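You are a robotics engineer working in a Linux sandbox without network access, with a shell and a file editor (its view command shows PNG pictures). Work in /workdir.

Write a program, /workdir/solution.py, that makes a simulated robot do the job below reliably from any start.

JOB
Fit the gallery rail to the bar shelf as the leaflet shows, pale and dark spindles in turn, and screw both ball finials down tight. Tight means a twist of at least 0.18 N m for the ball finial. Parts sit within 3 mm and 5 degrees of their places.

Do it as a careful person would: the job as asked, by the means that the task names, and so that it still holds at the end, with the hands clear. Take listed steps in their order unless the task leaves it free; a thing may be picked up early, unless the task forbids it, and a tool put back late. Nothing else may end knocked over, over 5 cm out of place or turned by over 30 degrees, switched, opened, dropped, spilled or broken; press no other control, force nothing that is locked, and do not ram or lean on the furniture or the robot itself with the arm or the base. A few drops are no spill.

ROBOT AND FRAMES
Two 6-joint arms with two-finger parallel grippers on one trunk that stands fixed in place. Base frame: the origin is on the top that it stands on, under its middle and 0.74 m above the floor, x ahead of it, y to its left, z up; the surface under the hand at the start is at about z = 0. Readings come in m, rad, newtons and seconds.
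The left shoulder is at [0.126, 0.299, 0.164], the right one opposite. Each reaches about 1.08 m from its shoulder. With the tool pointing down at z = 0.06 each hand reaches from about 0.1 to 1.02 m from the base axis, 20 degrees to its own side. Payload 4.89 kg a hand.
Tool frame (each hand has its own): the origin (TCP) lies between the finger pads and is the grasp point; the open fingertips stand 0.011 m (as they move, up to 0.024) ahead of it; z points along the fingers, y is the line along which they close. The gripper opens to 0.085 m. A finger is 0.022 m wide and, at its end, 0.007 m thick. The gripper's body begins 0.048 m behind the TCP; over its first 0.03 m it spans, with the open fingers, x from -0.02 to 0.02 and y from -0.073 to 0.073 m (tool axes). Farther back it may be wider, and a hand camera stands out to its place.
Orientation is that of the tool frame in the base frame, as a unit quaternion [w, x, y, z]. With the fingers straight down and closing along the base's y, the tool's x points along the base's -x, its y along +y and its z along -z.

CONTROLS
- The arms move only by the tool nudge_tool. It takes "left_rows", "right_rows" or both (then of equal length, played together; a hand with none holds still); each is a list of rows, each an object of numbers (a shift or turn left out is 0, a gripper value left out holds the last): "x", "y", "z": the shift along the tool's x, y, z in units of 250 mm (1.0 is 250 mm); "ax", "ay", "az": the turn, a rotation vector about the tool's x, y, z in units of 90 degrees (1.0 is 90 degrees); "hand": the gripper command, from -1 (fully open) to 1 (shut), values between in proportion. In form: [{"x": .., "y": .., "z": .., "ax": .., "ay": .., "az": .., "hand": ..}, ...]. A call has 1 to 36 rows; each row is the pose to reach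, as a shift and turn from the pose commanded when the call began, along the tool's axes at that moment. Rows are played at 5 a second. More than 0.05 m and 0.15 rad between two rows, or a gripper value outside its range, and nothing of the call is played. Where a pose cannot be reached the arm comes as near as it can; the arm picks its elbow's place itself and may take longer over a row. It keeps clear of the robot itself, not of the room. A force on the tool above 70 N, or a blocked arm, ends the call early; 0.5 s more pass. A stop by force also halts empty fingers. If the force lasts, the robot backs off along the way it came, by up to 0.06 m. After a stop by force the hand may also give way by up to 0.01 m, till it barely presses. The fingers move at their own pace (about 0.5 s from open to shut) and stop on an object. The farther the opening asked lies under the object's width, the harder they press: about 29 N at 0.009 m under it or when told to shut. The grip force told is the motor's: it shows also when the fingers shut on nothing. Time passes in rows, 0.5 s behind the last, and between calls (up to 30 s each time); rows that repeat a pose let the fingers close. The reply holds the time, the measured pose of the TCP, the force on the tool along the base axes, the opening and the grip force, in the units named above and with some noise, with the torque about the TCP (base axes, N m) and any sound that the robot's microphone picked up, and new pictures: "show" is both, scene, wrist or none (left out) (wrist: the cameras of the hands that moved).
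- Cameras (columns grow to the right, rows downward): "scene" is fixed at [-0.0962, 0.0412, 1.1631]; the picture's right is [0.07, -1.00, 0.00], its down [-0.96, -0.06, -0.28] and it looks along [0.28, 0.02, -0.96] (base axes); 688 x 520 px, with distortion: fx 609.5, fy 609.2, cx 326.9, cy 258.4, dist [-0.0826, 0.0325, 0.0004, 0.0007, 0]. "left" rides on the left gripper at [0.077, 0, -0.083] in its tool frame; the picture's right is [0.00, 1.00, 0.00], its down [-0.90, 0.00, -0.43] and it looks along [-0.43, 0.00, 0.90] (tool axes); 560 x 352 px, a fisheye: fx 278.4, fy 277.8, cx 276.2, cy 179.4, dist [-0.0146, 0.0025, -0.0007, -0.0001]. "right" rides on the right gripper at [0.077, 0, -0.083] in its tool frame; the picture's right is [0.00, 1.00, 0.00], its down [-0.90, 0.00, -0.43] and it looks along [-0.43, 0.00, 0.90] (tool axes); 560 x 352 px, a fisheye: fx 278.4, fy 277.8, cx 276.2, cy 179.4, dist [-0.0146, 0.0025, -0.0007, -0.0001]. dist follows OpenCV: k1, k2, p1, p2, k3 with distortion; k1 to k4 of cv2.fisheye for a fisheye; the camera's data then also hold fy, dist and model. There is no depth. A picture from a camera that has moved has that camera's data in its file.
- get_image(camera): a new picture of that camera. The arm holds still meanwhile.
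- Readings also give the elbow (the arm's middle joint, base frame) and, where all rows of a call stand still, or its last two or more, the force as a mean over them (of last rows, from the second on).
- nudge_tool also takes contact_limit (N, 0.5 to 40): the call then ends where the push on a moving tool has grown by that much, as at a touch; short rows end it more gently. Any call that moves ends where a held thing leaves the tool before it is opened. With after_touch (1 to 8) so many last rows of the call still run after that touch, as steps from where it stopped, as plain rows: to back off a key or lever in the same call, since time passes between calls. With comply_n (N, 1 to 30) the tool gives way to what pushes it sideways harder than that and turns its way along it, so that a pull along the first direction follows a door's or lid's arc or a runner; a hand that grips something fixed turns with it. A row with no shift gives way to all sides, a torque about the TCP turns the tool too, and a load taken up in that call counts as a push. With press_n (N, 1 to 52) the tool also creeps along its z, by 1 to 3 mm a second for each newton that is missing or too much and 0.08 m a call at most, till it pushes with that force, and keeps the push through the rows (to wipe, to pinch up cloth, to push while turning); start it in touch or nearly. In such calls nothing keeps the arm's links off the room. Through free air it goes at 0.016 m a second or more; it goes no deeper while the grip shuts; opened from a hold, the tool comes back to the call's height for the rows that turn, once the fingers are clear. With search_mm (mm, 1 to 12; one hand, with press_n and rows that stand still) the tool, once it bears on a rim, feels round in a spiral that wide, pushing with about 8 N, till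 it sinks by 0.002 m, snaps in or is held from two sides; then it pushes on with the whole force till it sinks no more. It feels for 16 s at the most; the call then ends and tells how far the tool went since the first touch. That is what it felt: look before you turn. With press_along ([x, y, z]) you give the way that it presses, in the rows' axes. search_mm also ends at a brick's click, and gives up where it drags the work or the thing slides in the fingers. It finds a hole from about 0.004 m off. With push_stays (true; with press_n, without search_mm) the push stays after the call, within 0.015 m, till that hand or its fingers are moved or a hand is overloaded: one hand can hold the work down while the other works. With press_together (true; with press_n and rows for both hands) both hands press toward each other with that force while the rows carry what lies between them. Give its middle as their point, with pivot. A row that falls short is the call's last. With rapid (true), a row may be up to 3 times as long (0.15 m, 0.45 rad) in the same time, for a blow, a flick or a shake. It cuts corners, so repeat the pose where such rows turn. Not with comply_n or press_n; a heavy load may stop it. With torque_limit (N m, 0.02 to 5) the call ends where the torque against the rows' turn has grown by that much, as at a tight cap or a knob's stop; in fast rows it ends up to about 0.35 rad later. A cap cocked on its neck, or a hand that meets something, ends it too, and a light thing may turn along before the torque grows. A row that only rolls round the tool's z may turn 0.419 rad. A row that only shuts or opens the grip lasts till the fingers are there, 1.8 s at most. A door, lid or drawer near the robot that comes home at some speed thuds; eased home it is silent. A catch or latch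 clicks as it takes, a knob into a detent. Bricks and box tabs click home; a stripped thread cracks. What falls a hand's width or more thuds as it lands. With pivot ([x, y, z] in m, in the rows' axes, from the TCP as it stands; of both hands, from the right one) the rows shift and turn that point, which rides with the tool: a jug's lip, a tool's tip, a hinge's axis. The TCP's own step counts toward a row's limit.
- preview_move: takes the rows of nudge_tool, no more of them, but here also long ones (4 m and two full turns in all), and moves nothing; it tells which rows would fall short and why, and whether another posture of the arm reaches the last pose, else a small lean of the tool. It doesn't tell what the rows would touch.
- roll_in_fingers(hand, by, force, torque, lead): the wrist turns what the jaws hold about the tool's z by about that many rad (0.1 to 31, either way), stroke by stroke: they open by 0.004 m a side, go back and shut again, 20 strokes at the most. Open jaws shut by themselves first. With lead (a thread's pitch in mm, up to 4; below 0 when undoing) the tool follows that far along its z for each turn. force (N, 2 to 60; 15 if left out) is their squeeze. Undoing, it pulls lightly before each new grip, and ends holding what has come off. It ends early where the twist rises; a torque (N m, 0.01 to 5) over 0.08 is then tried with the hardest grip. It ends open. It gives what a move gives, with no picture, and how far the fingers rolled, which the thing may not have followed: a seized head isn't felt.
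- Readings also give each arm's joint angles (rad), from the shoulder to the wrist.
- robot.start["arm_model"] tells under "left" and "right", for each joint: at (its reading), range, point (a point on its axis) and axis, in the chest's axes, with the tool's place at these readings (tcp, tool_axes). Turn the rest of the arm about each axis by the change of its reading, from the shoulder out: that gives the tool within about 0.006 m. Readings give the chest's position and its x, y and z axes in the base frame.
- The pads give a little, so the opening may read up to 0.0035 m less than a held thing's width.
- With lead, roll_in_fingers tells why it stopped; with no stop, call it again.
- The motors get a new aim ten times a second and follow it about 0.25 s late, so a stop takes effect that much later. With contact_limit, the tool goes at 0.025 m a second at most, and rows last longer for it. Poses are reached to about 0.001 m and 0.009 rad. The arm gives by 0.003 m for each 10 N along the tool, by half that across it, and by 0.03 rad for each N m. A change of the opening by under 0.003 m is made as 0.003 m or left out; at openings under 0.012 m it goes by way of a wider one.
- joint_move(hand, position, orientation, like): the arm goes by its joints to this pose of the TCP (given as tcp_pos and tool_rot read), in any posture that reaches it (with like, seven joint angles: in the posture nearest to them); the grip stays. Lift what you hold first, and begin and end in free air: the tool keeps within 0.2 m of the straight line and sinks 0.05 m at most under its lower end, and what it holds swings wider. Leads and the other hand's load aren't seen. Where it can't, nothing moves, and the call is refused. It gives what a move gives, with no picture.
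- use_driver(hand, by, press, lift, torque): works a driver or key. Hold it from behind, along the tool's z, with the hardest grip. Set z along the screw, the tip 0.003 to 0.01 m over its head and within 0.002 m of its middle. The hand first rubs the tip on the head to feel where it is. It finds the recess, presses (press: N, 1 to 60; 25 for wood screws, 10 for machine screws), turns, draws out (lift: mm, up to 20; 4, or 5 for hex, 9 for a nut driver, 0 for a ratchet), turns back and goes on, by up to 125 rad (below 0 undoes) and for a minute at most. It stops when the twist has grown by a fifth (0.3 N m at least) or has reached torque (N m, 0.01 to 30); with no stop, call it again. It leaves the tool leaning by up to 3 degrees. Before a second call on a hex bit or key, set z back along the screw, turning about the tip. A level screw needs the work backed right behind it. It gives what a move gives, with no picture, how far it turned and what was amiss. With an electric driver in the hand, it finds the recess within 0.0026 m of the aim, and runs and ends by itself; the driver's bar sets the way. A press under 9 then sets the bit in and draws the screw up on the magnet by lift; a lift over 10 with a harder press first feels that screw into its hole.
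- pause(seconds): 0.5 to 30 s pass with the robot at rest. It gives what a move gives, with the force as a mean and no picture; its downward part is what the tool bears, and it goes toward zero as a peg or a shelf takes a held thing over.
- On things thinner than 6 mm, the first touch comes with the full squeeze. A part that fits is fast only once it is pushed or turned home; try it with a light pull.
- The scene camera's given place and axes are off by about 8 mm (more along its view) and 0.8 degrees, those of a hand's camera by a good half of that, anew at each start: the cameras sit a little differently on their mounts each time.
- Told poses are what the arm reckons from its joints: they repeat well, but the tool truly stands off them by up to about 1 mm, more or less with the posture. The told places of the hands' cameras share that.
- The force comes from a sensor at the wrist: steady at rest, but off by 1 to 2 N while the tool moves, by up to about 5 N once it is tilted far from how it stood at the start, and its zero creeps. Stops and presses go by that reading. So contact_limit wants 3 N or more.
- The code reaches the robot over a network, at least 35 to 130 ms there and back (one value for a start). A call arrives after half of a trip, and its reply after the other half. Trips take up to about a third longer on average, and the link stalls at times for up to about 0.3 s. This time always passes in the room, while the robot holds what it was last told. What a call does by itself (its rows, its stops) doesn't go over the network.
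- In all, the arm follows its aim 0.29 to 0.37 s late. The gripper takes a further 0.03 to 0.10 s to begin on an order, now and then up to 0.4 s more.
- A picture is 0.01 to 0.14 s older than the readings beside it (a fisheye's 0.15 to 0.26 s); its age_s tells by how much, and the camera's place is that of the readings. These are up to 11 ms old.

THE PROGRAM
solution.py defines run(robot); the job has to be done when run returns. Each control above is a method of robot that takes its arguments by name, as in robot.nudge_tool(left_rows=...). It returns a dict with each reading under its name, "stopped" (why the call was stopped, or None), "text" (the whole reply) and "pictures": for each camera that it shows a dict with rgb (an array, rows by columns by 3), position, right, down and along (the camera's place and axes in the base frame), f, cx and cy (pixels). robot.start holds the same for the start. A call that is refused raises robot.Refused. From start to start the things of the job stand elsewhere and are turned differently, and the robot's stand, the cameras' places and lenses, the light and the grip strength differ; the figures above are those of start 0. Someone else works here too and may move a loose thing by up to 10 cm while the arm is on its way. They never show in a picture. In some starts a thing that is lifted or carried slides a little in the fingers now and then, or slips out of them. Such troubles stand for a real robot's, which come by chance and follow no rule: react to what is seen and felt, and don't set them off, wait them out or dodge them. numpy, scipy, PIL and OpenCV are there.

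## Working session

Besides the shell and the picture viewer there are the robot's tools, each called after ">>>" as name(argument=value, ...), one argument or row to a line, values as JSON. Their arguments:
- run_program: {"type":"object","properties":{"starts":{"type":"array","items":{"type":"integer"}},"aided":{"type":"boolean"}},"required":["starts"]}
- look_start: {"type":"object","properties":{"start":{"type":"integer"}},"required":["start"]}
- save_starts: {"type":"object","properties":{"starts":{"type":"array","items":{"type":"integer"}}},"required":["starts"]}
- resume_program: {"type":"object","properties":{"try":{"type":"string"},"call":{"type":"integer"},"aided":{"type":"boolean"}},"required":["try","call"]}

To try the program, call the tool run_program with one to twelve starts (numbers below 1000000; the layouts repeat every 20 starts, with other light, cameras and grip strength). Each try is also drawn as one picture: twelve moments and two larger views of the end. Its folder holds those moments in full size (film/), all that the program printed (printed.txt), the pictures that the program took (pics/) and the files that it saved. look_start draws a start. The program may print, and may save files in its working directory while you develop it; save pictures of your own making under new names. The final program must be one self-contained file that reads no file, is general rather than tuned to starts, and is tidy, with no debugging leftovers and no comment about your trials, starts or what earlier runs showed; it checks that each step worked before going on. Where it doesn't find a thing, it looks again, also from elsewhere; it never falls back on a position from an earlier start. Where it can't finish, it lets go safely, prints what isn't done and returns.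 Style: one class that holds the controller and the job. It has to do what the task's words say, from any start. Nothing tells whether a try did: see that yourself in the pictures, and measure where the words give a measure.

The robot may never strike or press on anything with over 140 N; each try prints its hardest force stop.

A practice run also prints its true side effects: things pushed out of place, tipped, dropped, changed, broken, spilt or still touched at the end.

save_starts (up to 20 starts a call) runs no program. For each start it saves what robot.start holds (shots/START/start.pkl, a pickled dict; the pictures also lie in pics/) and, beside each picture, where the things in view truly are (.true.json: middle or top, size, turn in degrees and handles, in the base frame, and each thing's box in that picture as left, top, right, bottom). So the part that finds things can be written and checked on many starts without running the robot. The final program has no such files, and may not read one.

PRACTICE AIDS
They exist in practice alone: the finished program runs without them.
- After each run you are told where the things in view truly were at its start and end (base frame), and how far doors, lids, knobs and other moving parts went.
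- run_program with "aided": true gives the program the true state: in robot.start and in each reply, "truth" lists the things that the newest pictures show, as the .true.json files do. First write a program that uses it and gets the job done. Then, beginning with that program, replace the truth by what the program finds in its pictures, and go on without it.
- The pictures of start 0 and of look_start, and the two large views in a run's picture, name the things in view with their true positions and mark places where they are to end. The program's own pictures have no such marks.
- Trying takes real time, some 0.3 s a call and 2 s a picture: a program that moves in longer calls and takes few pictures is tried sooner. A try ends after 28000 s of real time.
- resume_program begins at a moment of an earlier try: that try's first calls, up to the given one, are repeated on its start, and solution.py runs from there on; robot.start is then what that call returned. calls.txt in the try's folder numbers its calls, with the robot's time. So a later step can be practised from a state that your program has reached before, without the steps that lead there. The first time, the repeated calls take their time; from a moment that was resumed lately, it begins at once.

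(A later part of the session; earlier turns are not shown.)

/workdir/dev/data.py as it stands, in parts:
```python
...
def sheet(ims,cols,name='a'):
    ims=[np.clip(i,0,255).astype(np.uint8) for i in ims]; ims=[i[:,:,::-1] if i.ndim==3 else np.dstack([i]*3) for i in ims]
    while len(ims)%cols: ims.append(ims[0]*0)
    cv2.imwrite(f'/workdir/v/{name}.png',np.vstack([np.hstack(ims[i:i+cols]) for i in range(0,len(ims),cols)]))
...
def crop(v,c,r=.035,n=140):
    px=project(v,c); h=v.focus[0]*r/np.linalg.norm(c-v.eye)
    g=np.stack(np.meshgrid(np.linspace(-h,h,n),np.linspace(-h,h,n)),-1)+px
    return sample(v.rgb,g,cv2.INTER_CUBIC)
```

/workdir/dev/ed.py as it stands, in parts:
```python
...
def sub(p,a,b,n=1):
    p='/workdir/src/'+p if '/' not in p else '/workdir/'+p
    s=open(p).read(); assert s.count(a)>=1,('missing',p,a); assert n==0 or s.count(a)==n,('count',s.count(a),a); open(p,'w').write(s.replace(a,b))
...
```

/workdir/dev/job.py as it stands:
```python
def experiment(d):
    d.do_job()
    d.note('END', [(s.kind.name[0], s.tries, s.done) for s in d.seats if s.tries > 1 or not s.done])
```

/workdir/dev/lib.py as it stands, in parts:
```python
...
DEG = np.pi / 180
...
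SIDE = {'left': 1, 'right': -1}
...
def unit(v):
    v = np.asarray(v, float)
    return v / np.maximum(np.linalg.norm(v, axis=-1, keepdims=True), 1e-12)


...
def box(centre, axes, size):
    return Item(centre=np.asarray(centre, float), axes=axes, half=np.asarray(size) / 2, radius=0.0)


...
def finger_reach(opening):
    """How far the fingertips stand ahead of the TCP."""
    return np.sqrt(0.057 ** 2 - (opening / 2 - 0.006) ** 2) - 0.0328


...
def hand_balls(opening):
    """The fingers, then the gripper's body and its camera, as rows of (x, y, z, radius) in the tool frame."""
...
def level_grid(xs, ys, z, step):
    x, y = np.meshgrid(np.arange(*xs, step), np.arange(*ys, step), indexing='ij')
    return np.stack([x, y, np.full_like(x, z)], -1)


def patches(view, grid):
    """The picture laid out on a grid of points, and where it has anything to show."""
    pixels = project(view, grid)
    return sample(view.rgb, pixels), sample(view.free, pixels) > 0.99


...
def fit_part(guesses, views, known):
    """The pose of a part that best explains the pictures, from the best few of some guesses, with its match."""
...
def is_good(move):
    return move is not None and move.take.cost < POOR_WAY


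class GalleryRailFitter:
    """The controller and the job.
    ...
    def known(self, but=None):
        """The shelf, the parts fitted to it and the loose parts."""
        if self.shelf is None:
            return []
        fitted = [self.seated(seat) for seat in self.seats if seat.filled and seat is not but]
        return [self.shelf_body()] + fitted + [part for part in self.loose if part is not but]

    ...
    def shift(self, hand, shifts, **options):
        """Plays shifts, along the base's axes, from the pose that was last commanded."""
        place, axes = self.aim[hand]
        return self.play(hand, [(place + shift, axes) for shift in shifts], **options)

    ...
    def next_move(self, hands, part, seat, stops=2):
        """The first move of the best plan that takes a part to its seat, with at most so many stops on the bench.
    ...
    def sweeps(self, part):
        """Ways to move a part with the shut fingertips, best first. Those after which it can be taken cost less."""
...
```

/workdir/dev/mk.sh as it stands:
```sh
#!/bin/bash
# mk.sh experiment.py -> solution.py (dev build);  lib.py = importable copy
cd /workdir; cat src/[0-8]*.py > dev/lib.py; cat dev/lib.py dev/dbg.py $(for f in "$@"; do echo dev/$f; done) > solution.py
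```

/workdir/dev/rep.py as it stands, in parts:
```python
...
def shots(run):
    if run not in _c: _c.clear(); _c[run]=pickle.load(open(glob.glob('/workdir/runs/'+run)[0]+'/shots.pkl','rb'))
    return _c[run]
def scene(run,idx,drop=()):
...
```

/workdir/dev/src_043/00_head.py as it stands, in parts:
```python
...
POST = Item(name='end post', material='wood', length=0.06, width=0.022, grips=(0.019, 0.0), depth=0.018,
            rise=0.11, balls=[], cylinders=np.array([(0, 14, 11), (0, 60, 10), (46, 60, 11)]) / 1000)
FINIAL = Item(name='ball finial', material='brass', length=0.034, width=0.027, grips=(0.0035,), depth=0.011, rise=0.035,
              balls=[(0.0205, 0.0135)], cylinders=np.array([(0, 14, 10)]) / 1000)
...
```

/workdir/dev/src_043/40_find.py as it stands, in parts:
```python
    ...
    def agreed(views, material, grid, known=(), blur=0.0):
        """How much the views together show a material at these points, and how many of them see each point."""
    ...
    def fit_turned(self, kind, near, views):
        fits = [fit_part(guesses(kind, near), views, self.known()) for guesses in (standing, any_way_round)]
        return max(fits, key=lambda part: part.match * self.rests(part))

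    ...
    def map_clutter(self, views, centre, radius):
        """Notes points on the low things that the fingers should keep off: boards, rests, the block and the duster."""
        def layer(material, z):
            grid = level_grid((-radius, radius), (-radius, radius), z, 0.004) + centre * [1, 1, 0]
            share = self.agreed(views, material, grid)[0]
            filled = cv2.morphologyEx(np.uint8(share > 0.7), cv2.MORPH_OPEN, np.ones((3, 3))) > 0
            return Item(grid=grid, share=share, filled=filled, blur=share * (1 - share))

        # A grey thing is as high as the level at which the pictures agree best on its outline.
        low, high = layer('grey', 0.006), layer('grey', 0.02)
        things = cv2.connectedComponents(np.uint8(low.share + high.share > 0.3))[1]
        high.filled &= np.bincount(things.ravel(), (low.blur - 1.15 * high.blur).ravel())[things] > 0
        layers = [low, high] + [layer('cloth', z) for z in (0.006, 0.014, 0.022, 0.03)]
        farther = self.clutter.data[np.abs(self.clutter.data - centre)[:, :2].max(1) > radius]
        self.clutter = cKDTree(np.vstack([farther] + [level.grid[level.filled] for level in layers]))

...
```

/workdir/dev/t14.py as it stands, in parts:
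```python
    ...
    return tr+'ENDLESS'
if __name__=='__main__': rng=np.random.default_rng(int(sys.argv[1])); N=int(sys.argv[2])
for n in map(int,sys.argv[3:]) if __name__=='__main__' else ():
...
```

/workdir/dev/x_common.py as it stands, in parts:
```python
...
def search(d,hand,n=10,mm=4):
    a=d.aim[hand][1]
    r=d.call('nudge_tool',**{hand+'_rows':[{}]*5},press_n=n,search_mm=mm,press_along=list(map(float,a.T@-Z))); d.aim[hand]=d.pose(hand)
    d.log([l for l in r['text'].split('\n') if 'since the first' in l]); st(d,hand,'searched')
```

View /workdir/v/a.png

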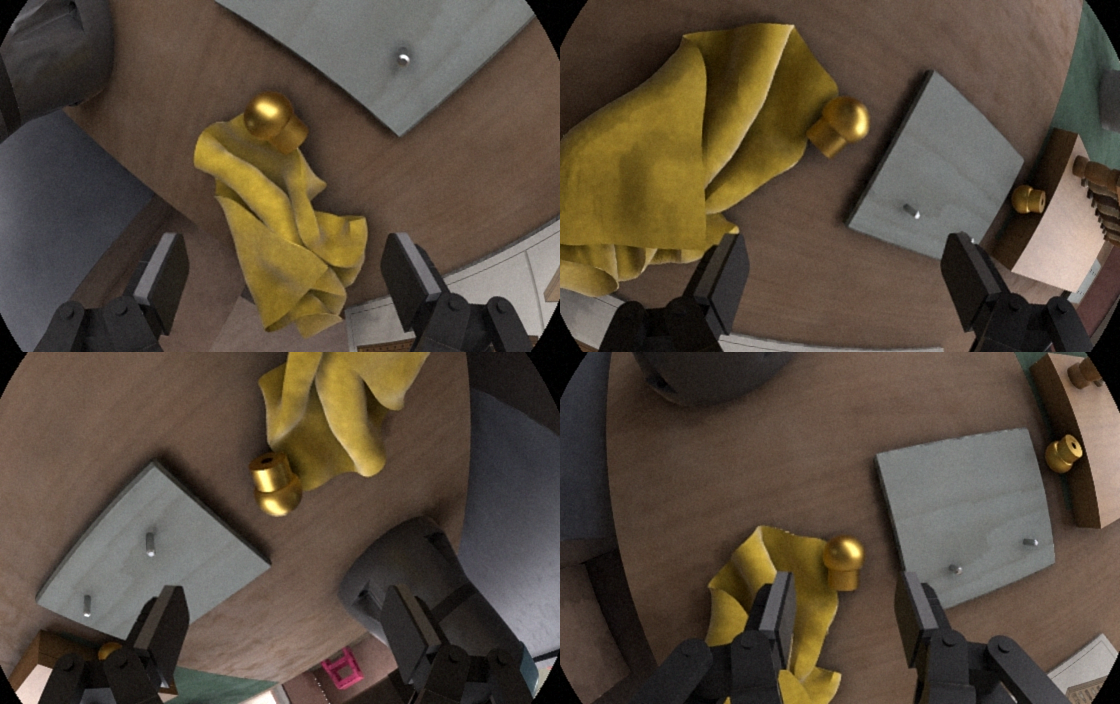

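```bash
cd /workdir/dev; cat > t24.py <<'E'
import glob,re,numpy as np
for f in sorted(glob.glob('/workdir/runs/02[6-9]*/log.txt')+glob.glob('/workdir/runs/0[34]*/log.txt'),key=lambda f:int(f.split('start')[1].split('/')[0])%20):
    L=open(f).read().split('\n')
    for i,l in enumerate(L):
        if re.search(r'\] (move|sweep) ',l):
            j=i
            while 'found' not in L[j]: j-=1
            v=[float(x) for x in re.findall(r'-?\d+\.\d*',L[j].split(']',1)[1])]
            if v[1]<-300 and v[0]>190: print(f.split('/')[3],L[j].split(']')[0].split()[-1],L[j].split('found')[1].split('[')[0],np.round(v[:3]),l.split(']',1)[1][:42])
E
python t24.py
```

```text
038_start601 #107  ball finial  [ 266. -367.   13.]  move right lean 55 open 45 cost 1.6/4.2 t
034_start501 #115  ball finial  [ 266. -367.   15.]  move left lean -45 open 45 cost 1.3/3.4 t
026_start2 #75  end post  [ 318. -321.   11.]  move left lean -55 open 40 cost 1.5/3.9 t
034_start522 #75  end post  [ 318. -320.   12.]  move left lean -55 open 40 cost 1.5/4.0 t
037_start602 #75  end post  [ 316. -321.   11.]  move left lean -55 open 40 cost 1.6/4.1 t
034_start503 #116  ball finial  [ 279. -320.   14.]  move left lean 55 open 37 cost 2.2/5.0 to
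038_start503 #119  ball finial  [ 278. -320.   14.]  move right lean -45 open 45 cost 1.4/3.4 
038_start505 #79  end post  [ 245. -322.   14.]  move left lean 55 open 40 cost 0.6/3.4 to
034_start505 #81  end post  [ 245. -322.   14.]  move left lean 55 open 40 cost 0.6/3.4 to
026_start26 #78  end post  [ 227. -424.   12.]  move left lean -45 open 40 cost 1.7/3.9 t
034_start506 #75  end post  [ 228. -425.   14.]  move left lean -55 open 40 cost 1.5/4.0 t
026_start8 #72  end post  [ 321. -310.   40.]  move left lean -0 open 40 cost 0.0/0.1 to
026_start8 #84  end post  [ 232. -380.   12.]  move left lean -45 open 32 cost 1.7/3.9 t
026_start12 #129  ball finial  [ 214. -342.   14.]  move left lean -125 open 45 cost 0.2/5.0 
038_start612 #111  ball finial  [ 214. -341.   14.]  move left lean -125 open 45 cost 0.1/4.9 
034_start513 #118  ball finial  [ 278. -346.   13.]  move left lean -45 open 37 cost 2.0/4.2 t
026_start15 #79  end post  [ 254. -385.   13.]  move left lean -55 open 40 cost 0.9/3.4 t
026_start17 #99  ball finial  [ 274. -368.   14.]  move left lean 55 open 45 cost 1.7/4.2 to
039_start17 #112  ball finial  [ 274. -368.   14.]  move left lean 55 open 45 cost 1.6/4.0 to
039_start617 #102  ball finial  [ 274. -368.   14.]  move left lean -110 open 45 cost 0.2/4.6 
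026_start18 #110  ball finial  [ 320. -350.   13.]  move left lean 55 open 45 cost 1.2/3.9 to
034_start519 #115  ball finial  [ 190. -310.   22.]  move left lean -90 open 45 cost 0.3/4.7 t
038_start519 #112  ball finial  [ 191. -310.   23.]  move left lean -45 open 45 cost 2.0/4.2 t
```

```bash
cd /workdir/dev; cat > t25.py <<'E'
from rep import *
CASES=[('038_start601',107,FINIAL,(.266,-.367)),('037_start602',75,POST,(.316,-.321)),('038_start503',119,FINIAL,(.278,-.32)),('038_start505',79,POST,(.245,-.322)),
('034_start506',75,POST,(.228,-.425)),('026_start8',84,POST,(.232,-.38)),('038_start612',111,FINIAL,(.214,-.341)),('034_start513',118,FINIAL,(.278,-.346)),
('026_start15',79,POST,(.254,-.385)),('039_start17',112,FINIAL,(.274,-.368)),('039_start617',102,FINIAL,(.274,-.368)),('026_start18',110,FINIAL,(.32,-.35))]
if __name__=='__main__':
    ims=[]
    for run,n,kind,c in CASES:
        f,V=scene(run,[n-3,n-2,n-1]); c=np.append(c,.013)
        row=[crop(v,c,.06,196) for v in V]
        cv2.putText(row[0],run[4:],(3,16),0,.55,(255,255,255),2); ims+=row
    sheet(ims,6)
E
python t25.py
```

```text
Traceback (most recent call last):
  File "/workdir/dev/t25.py", line 8, in <module>
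    f,V=scene(run,[n-3,n-2,n-1]); c=np.append(c,.013)
        ~~~~~^^^^^^^^^^^^^^^^^^^
  File "/workdir/dev/rep.py", line 18, in scene
    D=shots(run); f=P(R0(D['start'])); S=[D['shots'][i] for i in idx]; p=S[-1]
  File "/workdir/dev/rep.py", line 15, in shots
    if run not in _c: _c.clear(); _c[run]=pickle.load(open(glob.glob('/workdir/runs/'+run)[0]+'/shots.pkl','rb'))
                                                      ~~~~^^^^^^^^^^^^^^^^^^^^^^^^^^^^^^^^^^^^^^^^^^^^^^^^^^^^^^
FileNotFoundError: [Errno 2] No such file or directory: '/workdir/runs/034_start506/shots.pkl'
```

View /workdir/v/a.png

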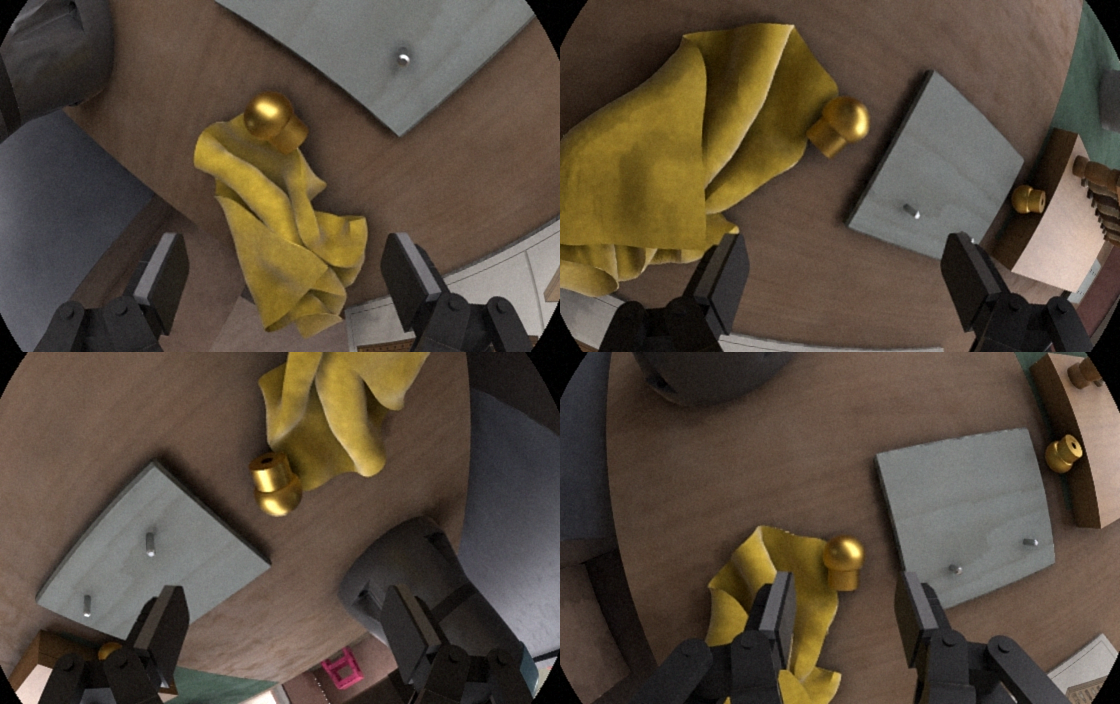

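```bash
cd /workdir/dev; ls ../runs/0[234]*/shots.pkl | cut -d/ -f3 | tr '\n' ' '; df -h /workdir | tail -1; python - <<'E'
s=open('t25.py').read()
s=s.replace("if __name__","import os\nCASES+=[('026_start26',78,POST,(.227,-.424))]\nCASES=[c for c in CASES if os.path.exists('/workdir/runs/%s/shots.pkl'%c[0])]\nif __name__")
open('t25.py','w').write(s)
E
python t25.py
```

```text
020_start401 020_start402 020_start403 020_start405 020_start406 020_start408 020_start410 020_start413 035_start7 036_start511 036_start600 036_start601 036_start602 036_start604 036_start605 036_start607 036_start609 036_start612 036_start614 036_start616 036_start617 037_start511 037_start602 038_start503 038_start505 038_start507 038_start519 038_start536 038_start600 038_start601 038_start604 038_start609 038_start612 038_start614 038_start617 039_start17 039_start617 042_start604 042_start704 /dev/vda        252G  5.5G   76G   7% /
```

View /workdir/v/a.png

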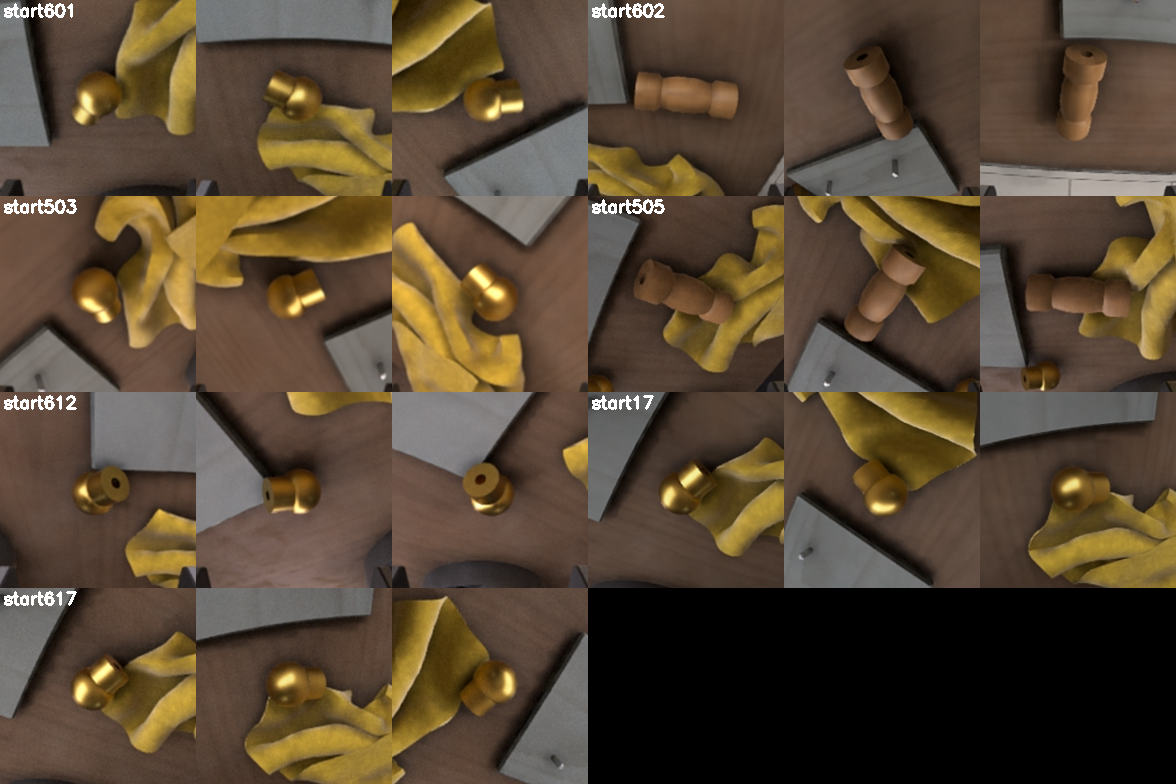

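```bash
cd /workdir/dev; cp lib.py lib_old.py; python - <<'E'
from ed import *
sub('40_find.py','''        def layer(material, z):
            grid = level_grid((-radius, radius), (-radius, radius), z, 0.004) + centre * [1, 1, 0]
            share = self.agreed(views, material, grid)[0]
''','''        def layer(z, *shown):
            grid = level_grid((-radius, radius), (-radius, radius), z, 0.004) + centre * [1, 1, 0]
            share = sum(self.agreed(views, material, grid, self.known())[0] for material in shown)
''')
sub('40_find.py',"layer('grey', 0.006), layer('grey', 0.02)","layer(0.006, 'grey'), layer(0.02, 'grey')")
sub('40_find.py',"""        layers = [low, high] + [layer('cloth', z) for z""","""        # In the shade of its own folds, the duster has the colour of brass.
        layers = [low, high] + [layer(z, 'cloth', 'brass') for z""")
E
cp ../solution.py /tmp/final_043.py; ./mk.sh job.py; cp /tmp/final_043.py ../solution.py
cat > t26.py <<'E'
from t25 import *
import lib_old,time
ims=[]
for run,n,kind,c in CASES:
  if '602' in run: continue
  for ver in (0,1):
    f,V=scene(run,[n-3,n-2,n-1]); c3=np.append(c,.013); f.quiet=True
    f.leaflet=box([0.56,-0.3,0.135],np.eye(3),[0.2,0.44,0.27])
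    old=min(f.loose,key=lambda p:np.linalg.norm(p.middle-c3)); f.loose.remove(old)
    p=max(fit_part([old],V,f.known()),f.fit_turned(kind,old.middle,V),key=lambda p:p.match); f.loose.append(p)
    (f.map_clutter if ver else lambda *a: lib_old.GalleryRailFitter.map_clutter(f,*a))(V,p.middle,.13)
    seat=[s for s in f.seats if s.kind is kind and not s.filled][0]
    m=f.next_move(SIDE,p,seat); w=m.take
    tip=w.place+w.axes[:,2]*finger_reach(kind.width)
    print(run,ver,m.hand,'lean %.0f open %.0f tipz %.1f cost %.1f/%.1f'%(np.arctan2(w.hold.axes[0,2],-w.hold.axes[2,2])/DEG,w.opening*1000,tip[2]*1000,w.cost,m.cost),'' if is_good(m) else [(s.hand[0],np.round(s.shift[:2]*1000),round(float(s.cost),1)) for s in f.sweeps(p)[:2]],flush=True)
    g=level_grid((-.06,.06),(-.06,.06),.008,.0005)+c3*[1,1,0]
    v=max(V,key=lambda v:unit(v.eye-c3)[2]); im=np.ascontiguousarray(patches(v,g)[0])
    for q in f.clutter.data:
        if q[2]<.021: cv2.circle(im,tuple(((q-g[0,0])[[1,0]]/.0005).astype(int)),1 if q[2]<.01 else 2,(0,0,255) if q[2]<.01 else (255,0,0),-1)
    for b in hand_balls(w.opening)[0]:
        q=w.place+w.axes@b[:3]
        if q[2]<.02: cv2.circle(im,tuple(((q-g[0,0])[[1,0]]/.0005).astype(int)),7,(255,255,255),1)
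    ims.append(im)
sheet(ims,4)
E
python t26.py
```

```text
038_start601 0 right lean 55 open 45 tipz 13.7 cost 1.7/5.3 
038_start601 1 right lean 55 open 45 tipz 13.7 cost 3.0/6.6 [('l', array([-90.,  -2.]), 0.6), ('l', array([86., 25.]), 0.7)]
038_start503 0 right lean 55 open 45 tipz 14.1 cost 1.6/5.1 
038_start503 1 left lean -90 open 37 tipz 13.1 cost 1.8/6.2 
038_start505 0 left lean -55 open 40 tipz 10.3 cost 0.9/3.6 
038_start505 1 left lean -55 open 40 tipz 10.3 cost 0.9/3.6 
038_start612 0 left lean -125 open 45 tipz 4.2 cost 0.3/5.7 
038_start612 1 left lean -125 open 45 tipz 4.2 cost 0.3/5.7 
039_start17 0 left lean 55 open 45 tipz 14.9 cost 1.7/4.1 
039_start17 1 left lean -90 open 37 tipz 10.1 cost 2.5/6.5 
039_start617 0 left lean -110 open 45 tipz 2.4 cost 0.2/4.7 
039_start617 1 left lean -110 open 45 tipz 8.6 cost 2.2/6.7 
```

View /workdir/v/a.png

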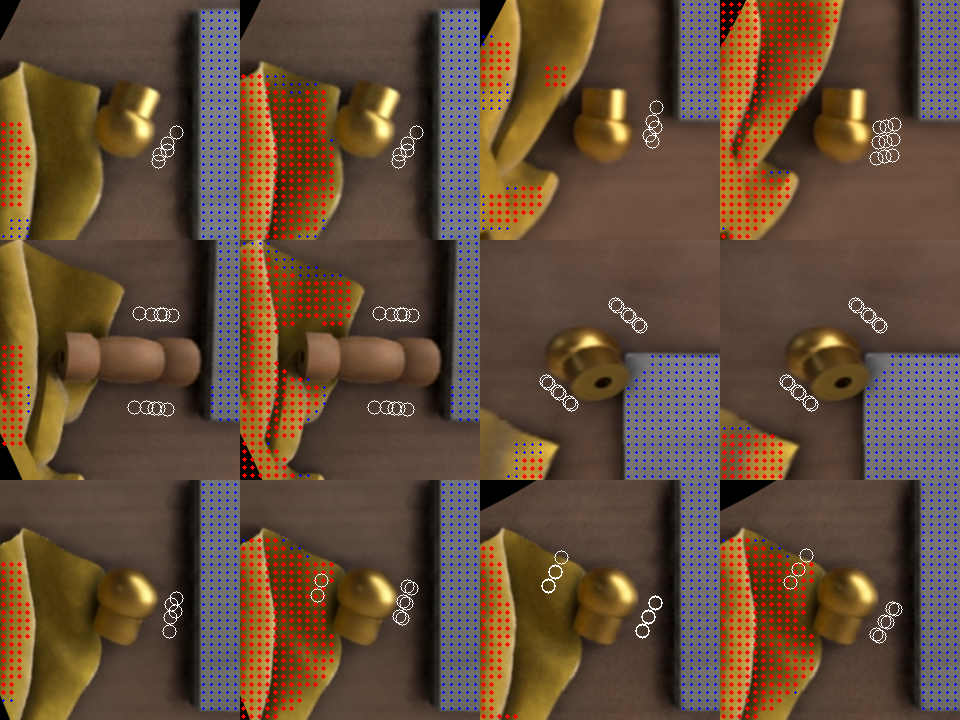

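```bash
cd /workdir/dev; python - <<'E'
from ed import *
sub('40_find.py',"for z in (0.006, 0.014, 0.022, 0.03)]","for z in np.arange(0.004, 0.03, 0.004)]")
E
./mk.sh job.py; cp /tmp/final_043.py ../solution.py; sed -i 's/for ver in (0,1)/for ver in (1,)/' t26.py; python t26.py; cat t19.py; cat tp.py
```

```text
038_start601 1 right lean 55 open 45 tipz 13.7 cost 2.9/6.5 [('l', array([-90.,  -2.]), 0.6), ('l', array([-86., -25.]), 0.6)]
038_start503 1 left lean -90 open 37 tipz 13.1 cost 1.8/6.2 
038_start505 1 left lean -55 open 40 tipz 10.3 cost 0.9/3.6 
038_start612 1 left lean -125 open 45 tipz 4.2 cost 0.3/5.7 
039_start17 1 left lean 55 open 45 tipz 14.9 cost 4.5/7.0 [('l', array([87., 23.]), 0.6), ('l', array([-90.,   0.]), 0.7)]
039_start617 1 left lean 90 open 45 tipz 14.5 cost 2.7/6.8 [('l', array([-90.,  -7.]), 0.4), ('l', array([85., 30.]), 0.7)]
# every travel of the logged runs' start-up, and routes between logged postures, old vs new
from tp import *
import lib,lib_old,glob,re
for n in (0,):
    w=world(n); f=lib.GalleryRailFitter(R0(w.robot.start)); q=np.array([2.6,-17.3,89.2,71.9,90,2.6])*DEG
    f.idle['left']=f.arm_solids('left',q); print(len(f.route('right',q,PARKED)),f.rooms('right',q,moving=True))
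    f.idle['left']=f.arm_solids('left',PARKED); eyes,P=f.viewpoints('left',np.array([.21,.05,.034]),[np.array([.24,.05,.42])],[X,-X]); print(P/DEG,[len(f.route('left',q,p)) for p in P])
# whole kinematic job: looks, picks, carries
def kin(n):
    f=world(n); f.hand='right'; bad=[]; t0=time.time(); tot=[0]
    def travel(hand,q,settle=0,opening=None):
        if q is not PARKED and np.abs(f.joints(OTHER[hand])-PARKED).max()>.1: travel(OTHER[hand],PARKED)
        if q is not PARKED: f.hand=hand
        if opening is not None: f.opening[hand]=max(opening,f.opening[hand])
        r=f.route(hand,f.joints(hand),q)
        if r is None: bad.append((seat.kind.name,hand,f.load[hand] is not None,np.round(f.rooms(hand,[f.joints(hand),q],moving=True)*1000).tolist())); return False
        if opening is not None: f.opening[hand]=opening
        tot[0]+=len(r); f.state[hand+'_joint angles']=np.insert(q,2,0); return True
    f.travel=travel
    def shoot(h):
        c=f.chain(h,f.joints(h)); return Item(eye=c.place+c.axes@f.mount[h][0])
    f.shoot=shoot
    def put(h,p,a): f.state[h+'_joint angles']=np.insert(f.postures(h,p,a)[0],2,0)
    for seat in f.seats:
        for it in range(4):
            part=min([p for p in f.loose if p.kind is seat.kind],key=lambda p:(p is not f.set_aside,-round(p.axes[2,2],1),np.linalg.norm(p.middle-f.seated(seat).middle)))
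            m=f.next_move(SIDE,part,seat); h=m.hand; f.look_round(h,part.middle,.22 if part.kind is RAIL else .15,3,part)
            travel(h,m.take.above,2,m.take.opening); f.loose.remove(part); f.load[h]=m.take.hold; f.opening[h]=part.kind.width
            put(h,m.take.place+Z*max(0.07-part.middle[2]+lowest(part.kind,part.axes),0.035),m.take.axes)
            w=f.way_to(h,f.load[h],[m.goal],m.seat); travel(h,w.above); f.load[h]=None; f.opening[h]+=.01
            put(h,w.place+Z*(.05 if m.seat else .07),w.axes)
            if m.seat: break
            g=m.goal
            if g.kind is RAIL_ON_EDGE: g=resting(RAIL,g.middle,1)[0]
            f.loose.append(g); f.set_aside=g
        seat.filled=True
        f.look(h,f.on_shelf(f.shelf,seat.along,0,.03),f.on_shelf(f.shelf,seat.along/2,.1,.2),[X,-X])
    print(n,tot[0],'%.0fs'%(time.time()-t0),bad,flush=True)
for n in sys.argv[1:]: kin(int(n))
# offline planner test on the survey data
from data import *
import time,sys
class P(GalleryRailFitter):
    def note(s,*a): pass
    def describe(s,p): return ''
import data; data.GalleryRailFitter=P
def world(n):
    f,S,T=load(n)
    for hand in SIDE:
        f.shelf=f.spot_shelf(views(f,S,'over',hand)[0]); f.calibrate(hand,views(f,S,'over cal',hand),f.shelf); f.shelf_level[hand]=.034
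    for s in f.seats: s.along*=np.sign(f.shelf.axes[1,0])
    t=[t for t in T if 'leaflet' in t['name']][0]; ax=turn(t['yaw']*DEG*Z); L=ax@turn(-LEAFLET_LEAN*X)
    f.leaflet=box(np.array(t['centre'])*[1,1,0]-.0965*ax[:,1]+L@[0,.08,.143],L,[.44,.172,.3]); f.unseen=[]
    for tags,st in (('parts',STRETCHES[0]),('spin rail',STRETCHES[1])):
        V=views(f,S,tags); c=np.append(st[1],.02)
        if tags!='parts': f.detect_rail(V,c,st[2])
        for k in ((POST,FINIAL) if tags=='parts' else (PALE,DARK)): f.detect_turned(k,V,c,st[2],f.missing(k))
        f.map_clutter(V,c,st[2])
    for h in SIDE: f.state[h+'_joint angles']=np.insert(PARKED,2,0)
    return f
if __name__=='__main__':
  for n in map(int,sys.argv[1:]):
    f=world(n); f.hand='right'; s='%d n%d'%(n,len(f.loose)); t0=time.time(); tm=0
    for seat in f.seats:
        s+=' '+seat.kind.name.split()[-1][0].upper()
        for it in range(4):
            parts=[p for p in f.loose if p.kind is seat.kind]
            if not parts: s+=' NONE'; break
            part=min(parts,key=lambda p:(p is not getattr(f,'last',None),p.middle[1]*(1 if seat.kind in(PALE,DARK) else -1))); t1=time.time()
            m=f.next_move(SIDE,part,seat); tm=max(tm,time.time()-t1); f.loose.remove(part)
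            if not m: s+=' FAIL'; break
            w=m.take; f.hand=m.hand; lean=np.arctan2(w.hold.axes[0,2],-w.hold.axes[2,2])/DEG
            s+=' %s%d/%.1f'%(m.hand[0],round(lean),w.cost)+('' if w.fits else '*')
            if m.seat: break
            g=m.goal
            if g.kind is RAIL_ON_EDGE: g=resting(RAIL,g.middle,1)[0]
            f.loose.append(g); f.last=g
        seat.filled=True
    print(s,'%.0fs max %.1f'%(time.time()-t0,tm),flush=True)
```

```bash
cd /workdir/dev; nproc; (python tp.py 0 1 2 3 4 5 6 7 8 9 > /tmp/a.txt & python tp.py 10 11 12 13 14 15 16 17 18 19 > /tmp/b.txt; wait); cat /tmp/a.txt /tmp/b.txt | sed -E 's/( S [rl]-?[0-9]+\/[0-9.]+)+//' | cut -c1-170
```

```text
2
0 n12 P l0/0.1 P l0/0.1 R r0/0.1 F l-110/2.8 l55/0.9 l0/0.1 F l0/0.1 8s max 4.0
1 n12 P l0/0.1 P r-12/0.7 R r-12/0.2 F l55/0.3 l0/0.1 F r-45/3.7 r0/0.1 4s max 1.0
2 n12 P l-12/0.2 P l-55/1.5 r0/0.1 R r0/0.1 F l55/2.9 l0/0.1 F l-12/0.2 4s max 1.2
3 n12 P l-25/1.0 l0/0.1 P r0/1.2 R r0/0.1 F l25/0.9 l0/0.1 F r-45/2.4 r0/0.1 6s max 1.2
4 n12 P l-12/0.2 P r-12/0.9 R r0/0.1 r0/0.1 F r-45/2.0 l0/0.1 F l-45/1.9 r0/0.1 5s max 1.2
5 n12 P r-45/0.9 l-12/0.2 P l-55/0.9 r0/0.1 R r-12/0.2 F l55/0.5 l0/0.1 F l-125/0.2 l-45/0.9 r-12/0.2 11s max 3.8
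6 n12 P l0/0.1 P l55/2.4 r-12/0.2 R r0/0.1 F l-45/1.7 l0/0.1 F l-90/1.4 l-45/0.9 r-12/0.2 11s max 4.7
7 n12 P l-90/0.1 l-55/0.8 l0/0.1 P l-12/0.2 R r0/0.1 r0/0.1 F l55/0.3 l0/0.1 F l-35/2.0 r0/0.1 7s max 2.2
8 n12 P l0/0.1 P l-55/4.1 r0/0.1 R r0/0.1 F r-35/1.4 l0/0.1 F l0/0.1 5s max 1.8
9 n12 P l0/0.1 P r-12/1.0 R r0/0.1 F l0/0.1 F l35/0.8 r0/0.1 3s max 1.0
10 n12 P l-12/0.2 P r-12/1.0 R r0/0.1 F r35/1.3 l0/0.1 F l55/0.5 r0/0.1 4s max 0.9
11 n12 P l0/0.1 P r0/1.3 R r0/0.1 F l90/1.8 r-45/0.8 r-12/0.2 F l-12/0.2 7s max 3.2
12 n12 P l0/0.1 P r0/1.2 R r-12/0.2 F l-90/0.9 r-45/0.8 l0/0.3 F l-125/0.2 l-45/0.9 r0/0.1 12s max 4.0
13 n12 P l0/0.1 P r-12/0.7 R r0/0.1 F l-45/0.8 l0/0.1 F r55/4.6 r0/0.1 4s max 1.2
14 n12 P l-12/0.2 P l-55/0.7 r0/0.1 R r0/0.1 F l-45/0.8 l0/0.1 F l-12/0.2 5s max 1.5
15 n12 P l-55/1.0 l0/0.1 P l-55/2.1 r-12/0.2 R r0/0.1 F l0/0.1 F l-25/0.4 5s max 1.7
16 n12 P l0/0.1 P l0/0.1 R r0/0.2 F l90/2.3 r-45/0.8 l0/0.1 F r-45/2.1 r0/0.2 9s max 3.4
17 n12 P l0/0.1 P l-55/0.8 r0/0.1 R r0/0.1 F l-110/2.5 r-45/0.8 l0/0.1 F l-90/2.5 l-45/0.8 r-12/0.2 12s max 3.7
18 n12 P r-55/0.8 l0/0.1 P r-12/0.9 R r0/0.1 F l-45/0.8 l0/0.1 F l55/1.7 r0/0.1 5s max 1.3
19 n12 P l0/0.1 P l-55/1.1 r0/0.1 R r0/0.1 F l-45/0.8 l0/0.1 F l-125/0.8 l-45/0.9 r-12/0.2 9s max 3.9
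```

```bash
cd /workdir/dev; ./mk.sh job.py; (python t19.py 1 17 > /tmp/a.txt & python t19.py 8 13 > /tmp/b.txt; wait); cat /tmp/a.txt /tmp/b.txt | cut -c1-200
```

```text
52 [[ 0.018  -0.0237]]
[] []
1 3541 10s []
17 4089 20s []
52 [[ 0.018  -0.0237]]
[] []
8 3298 12s []
13 3586 11s []
```

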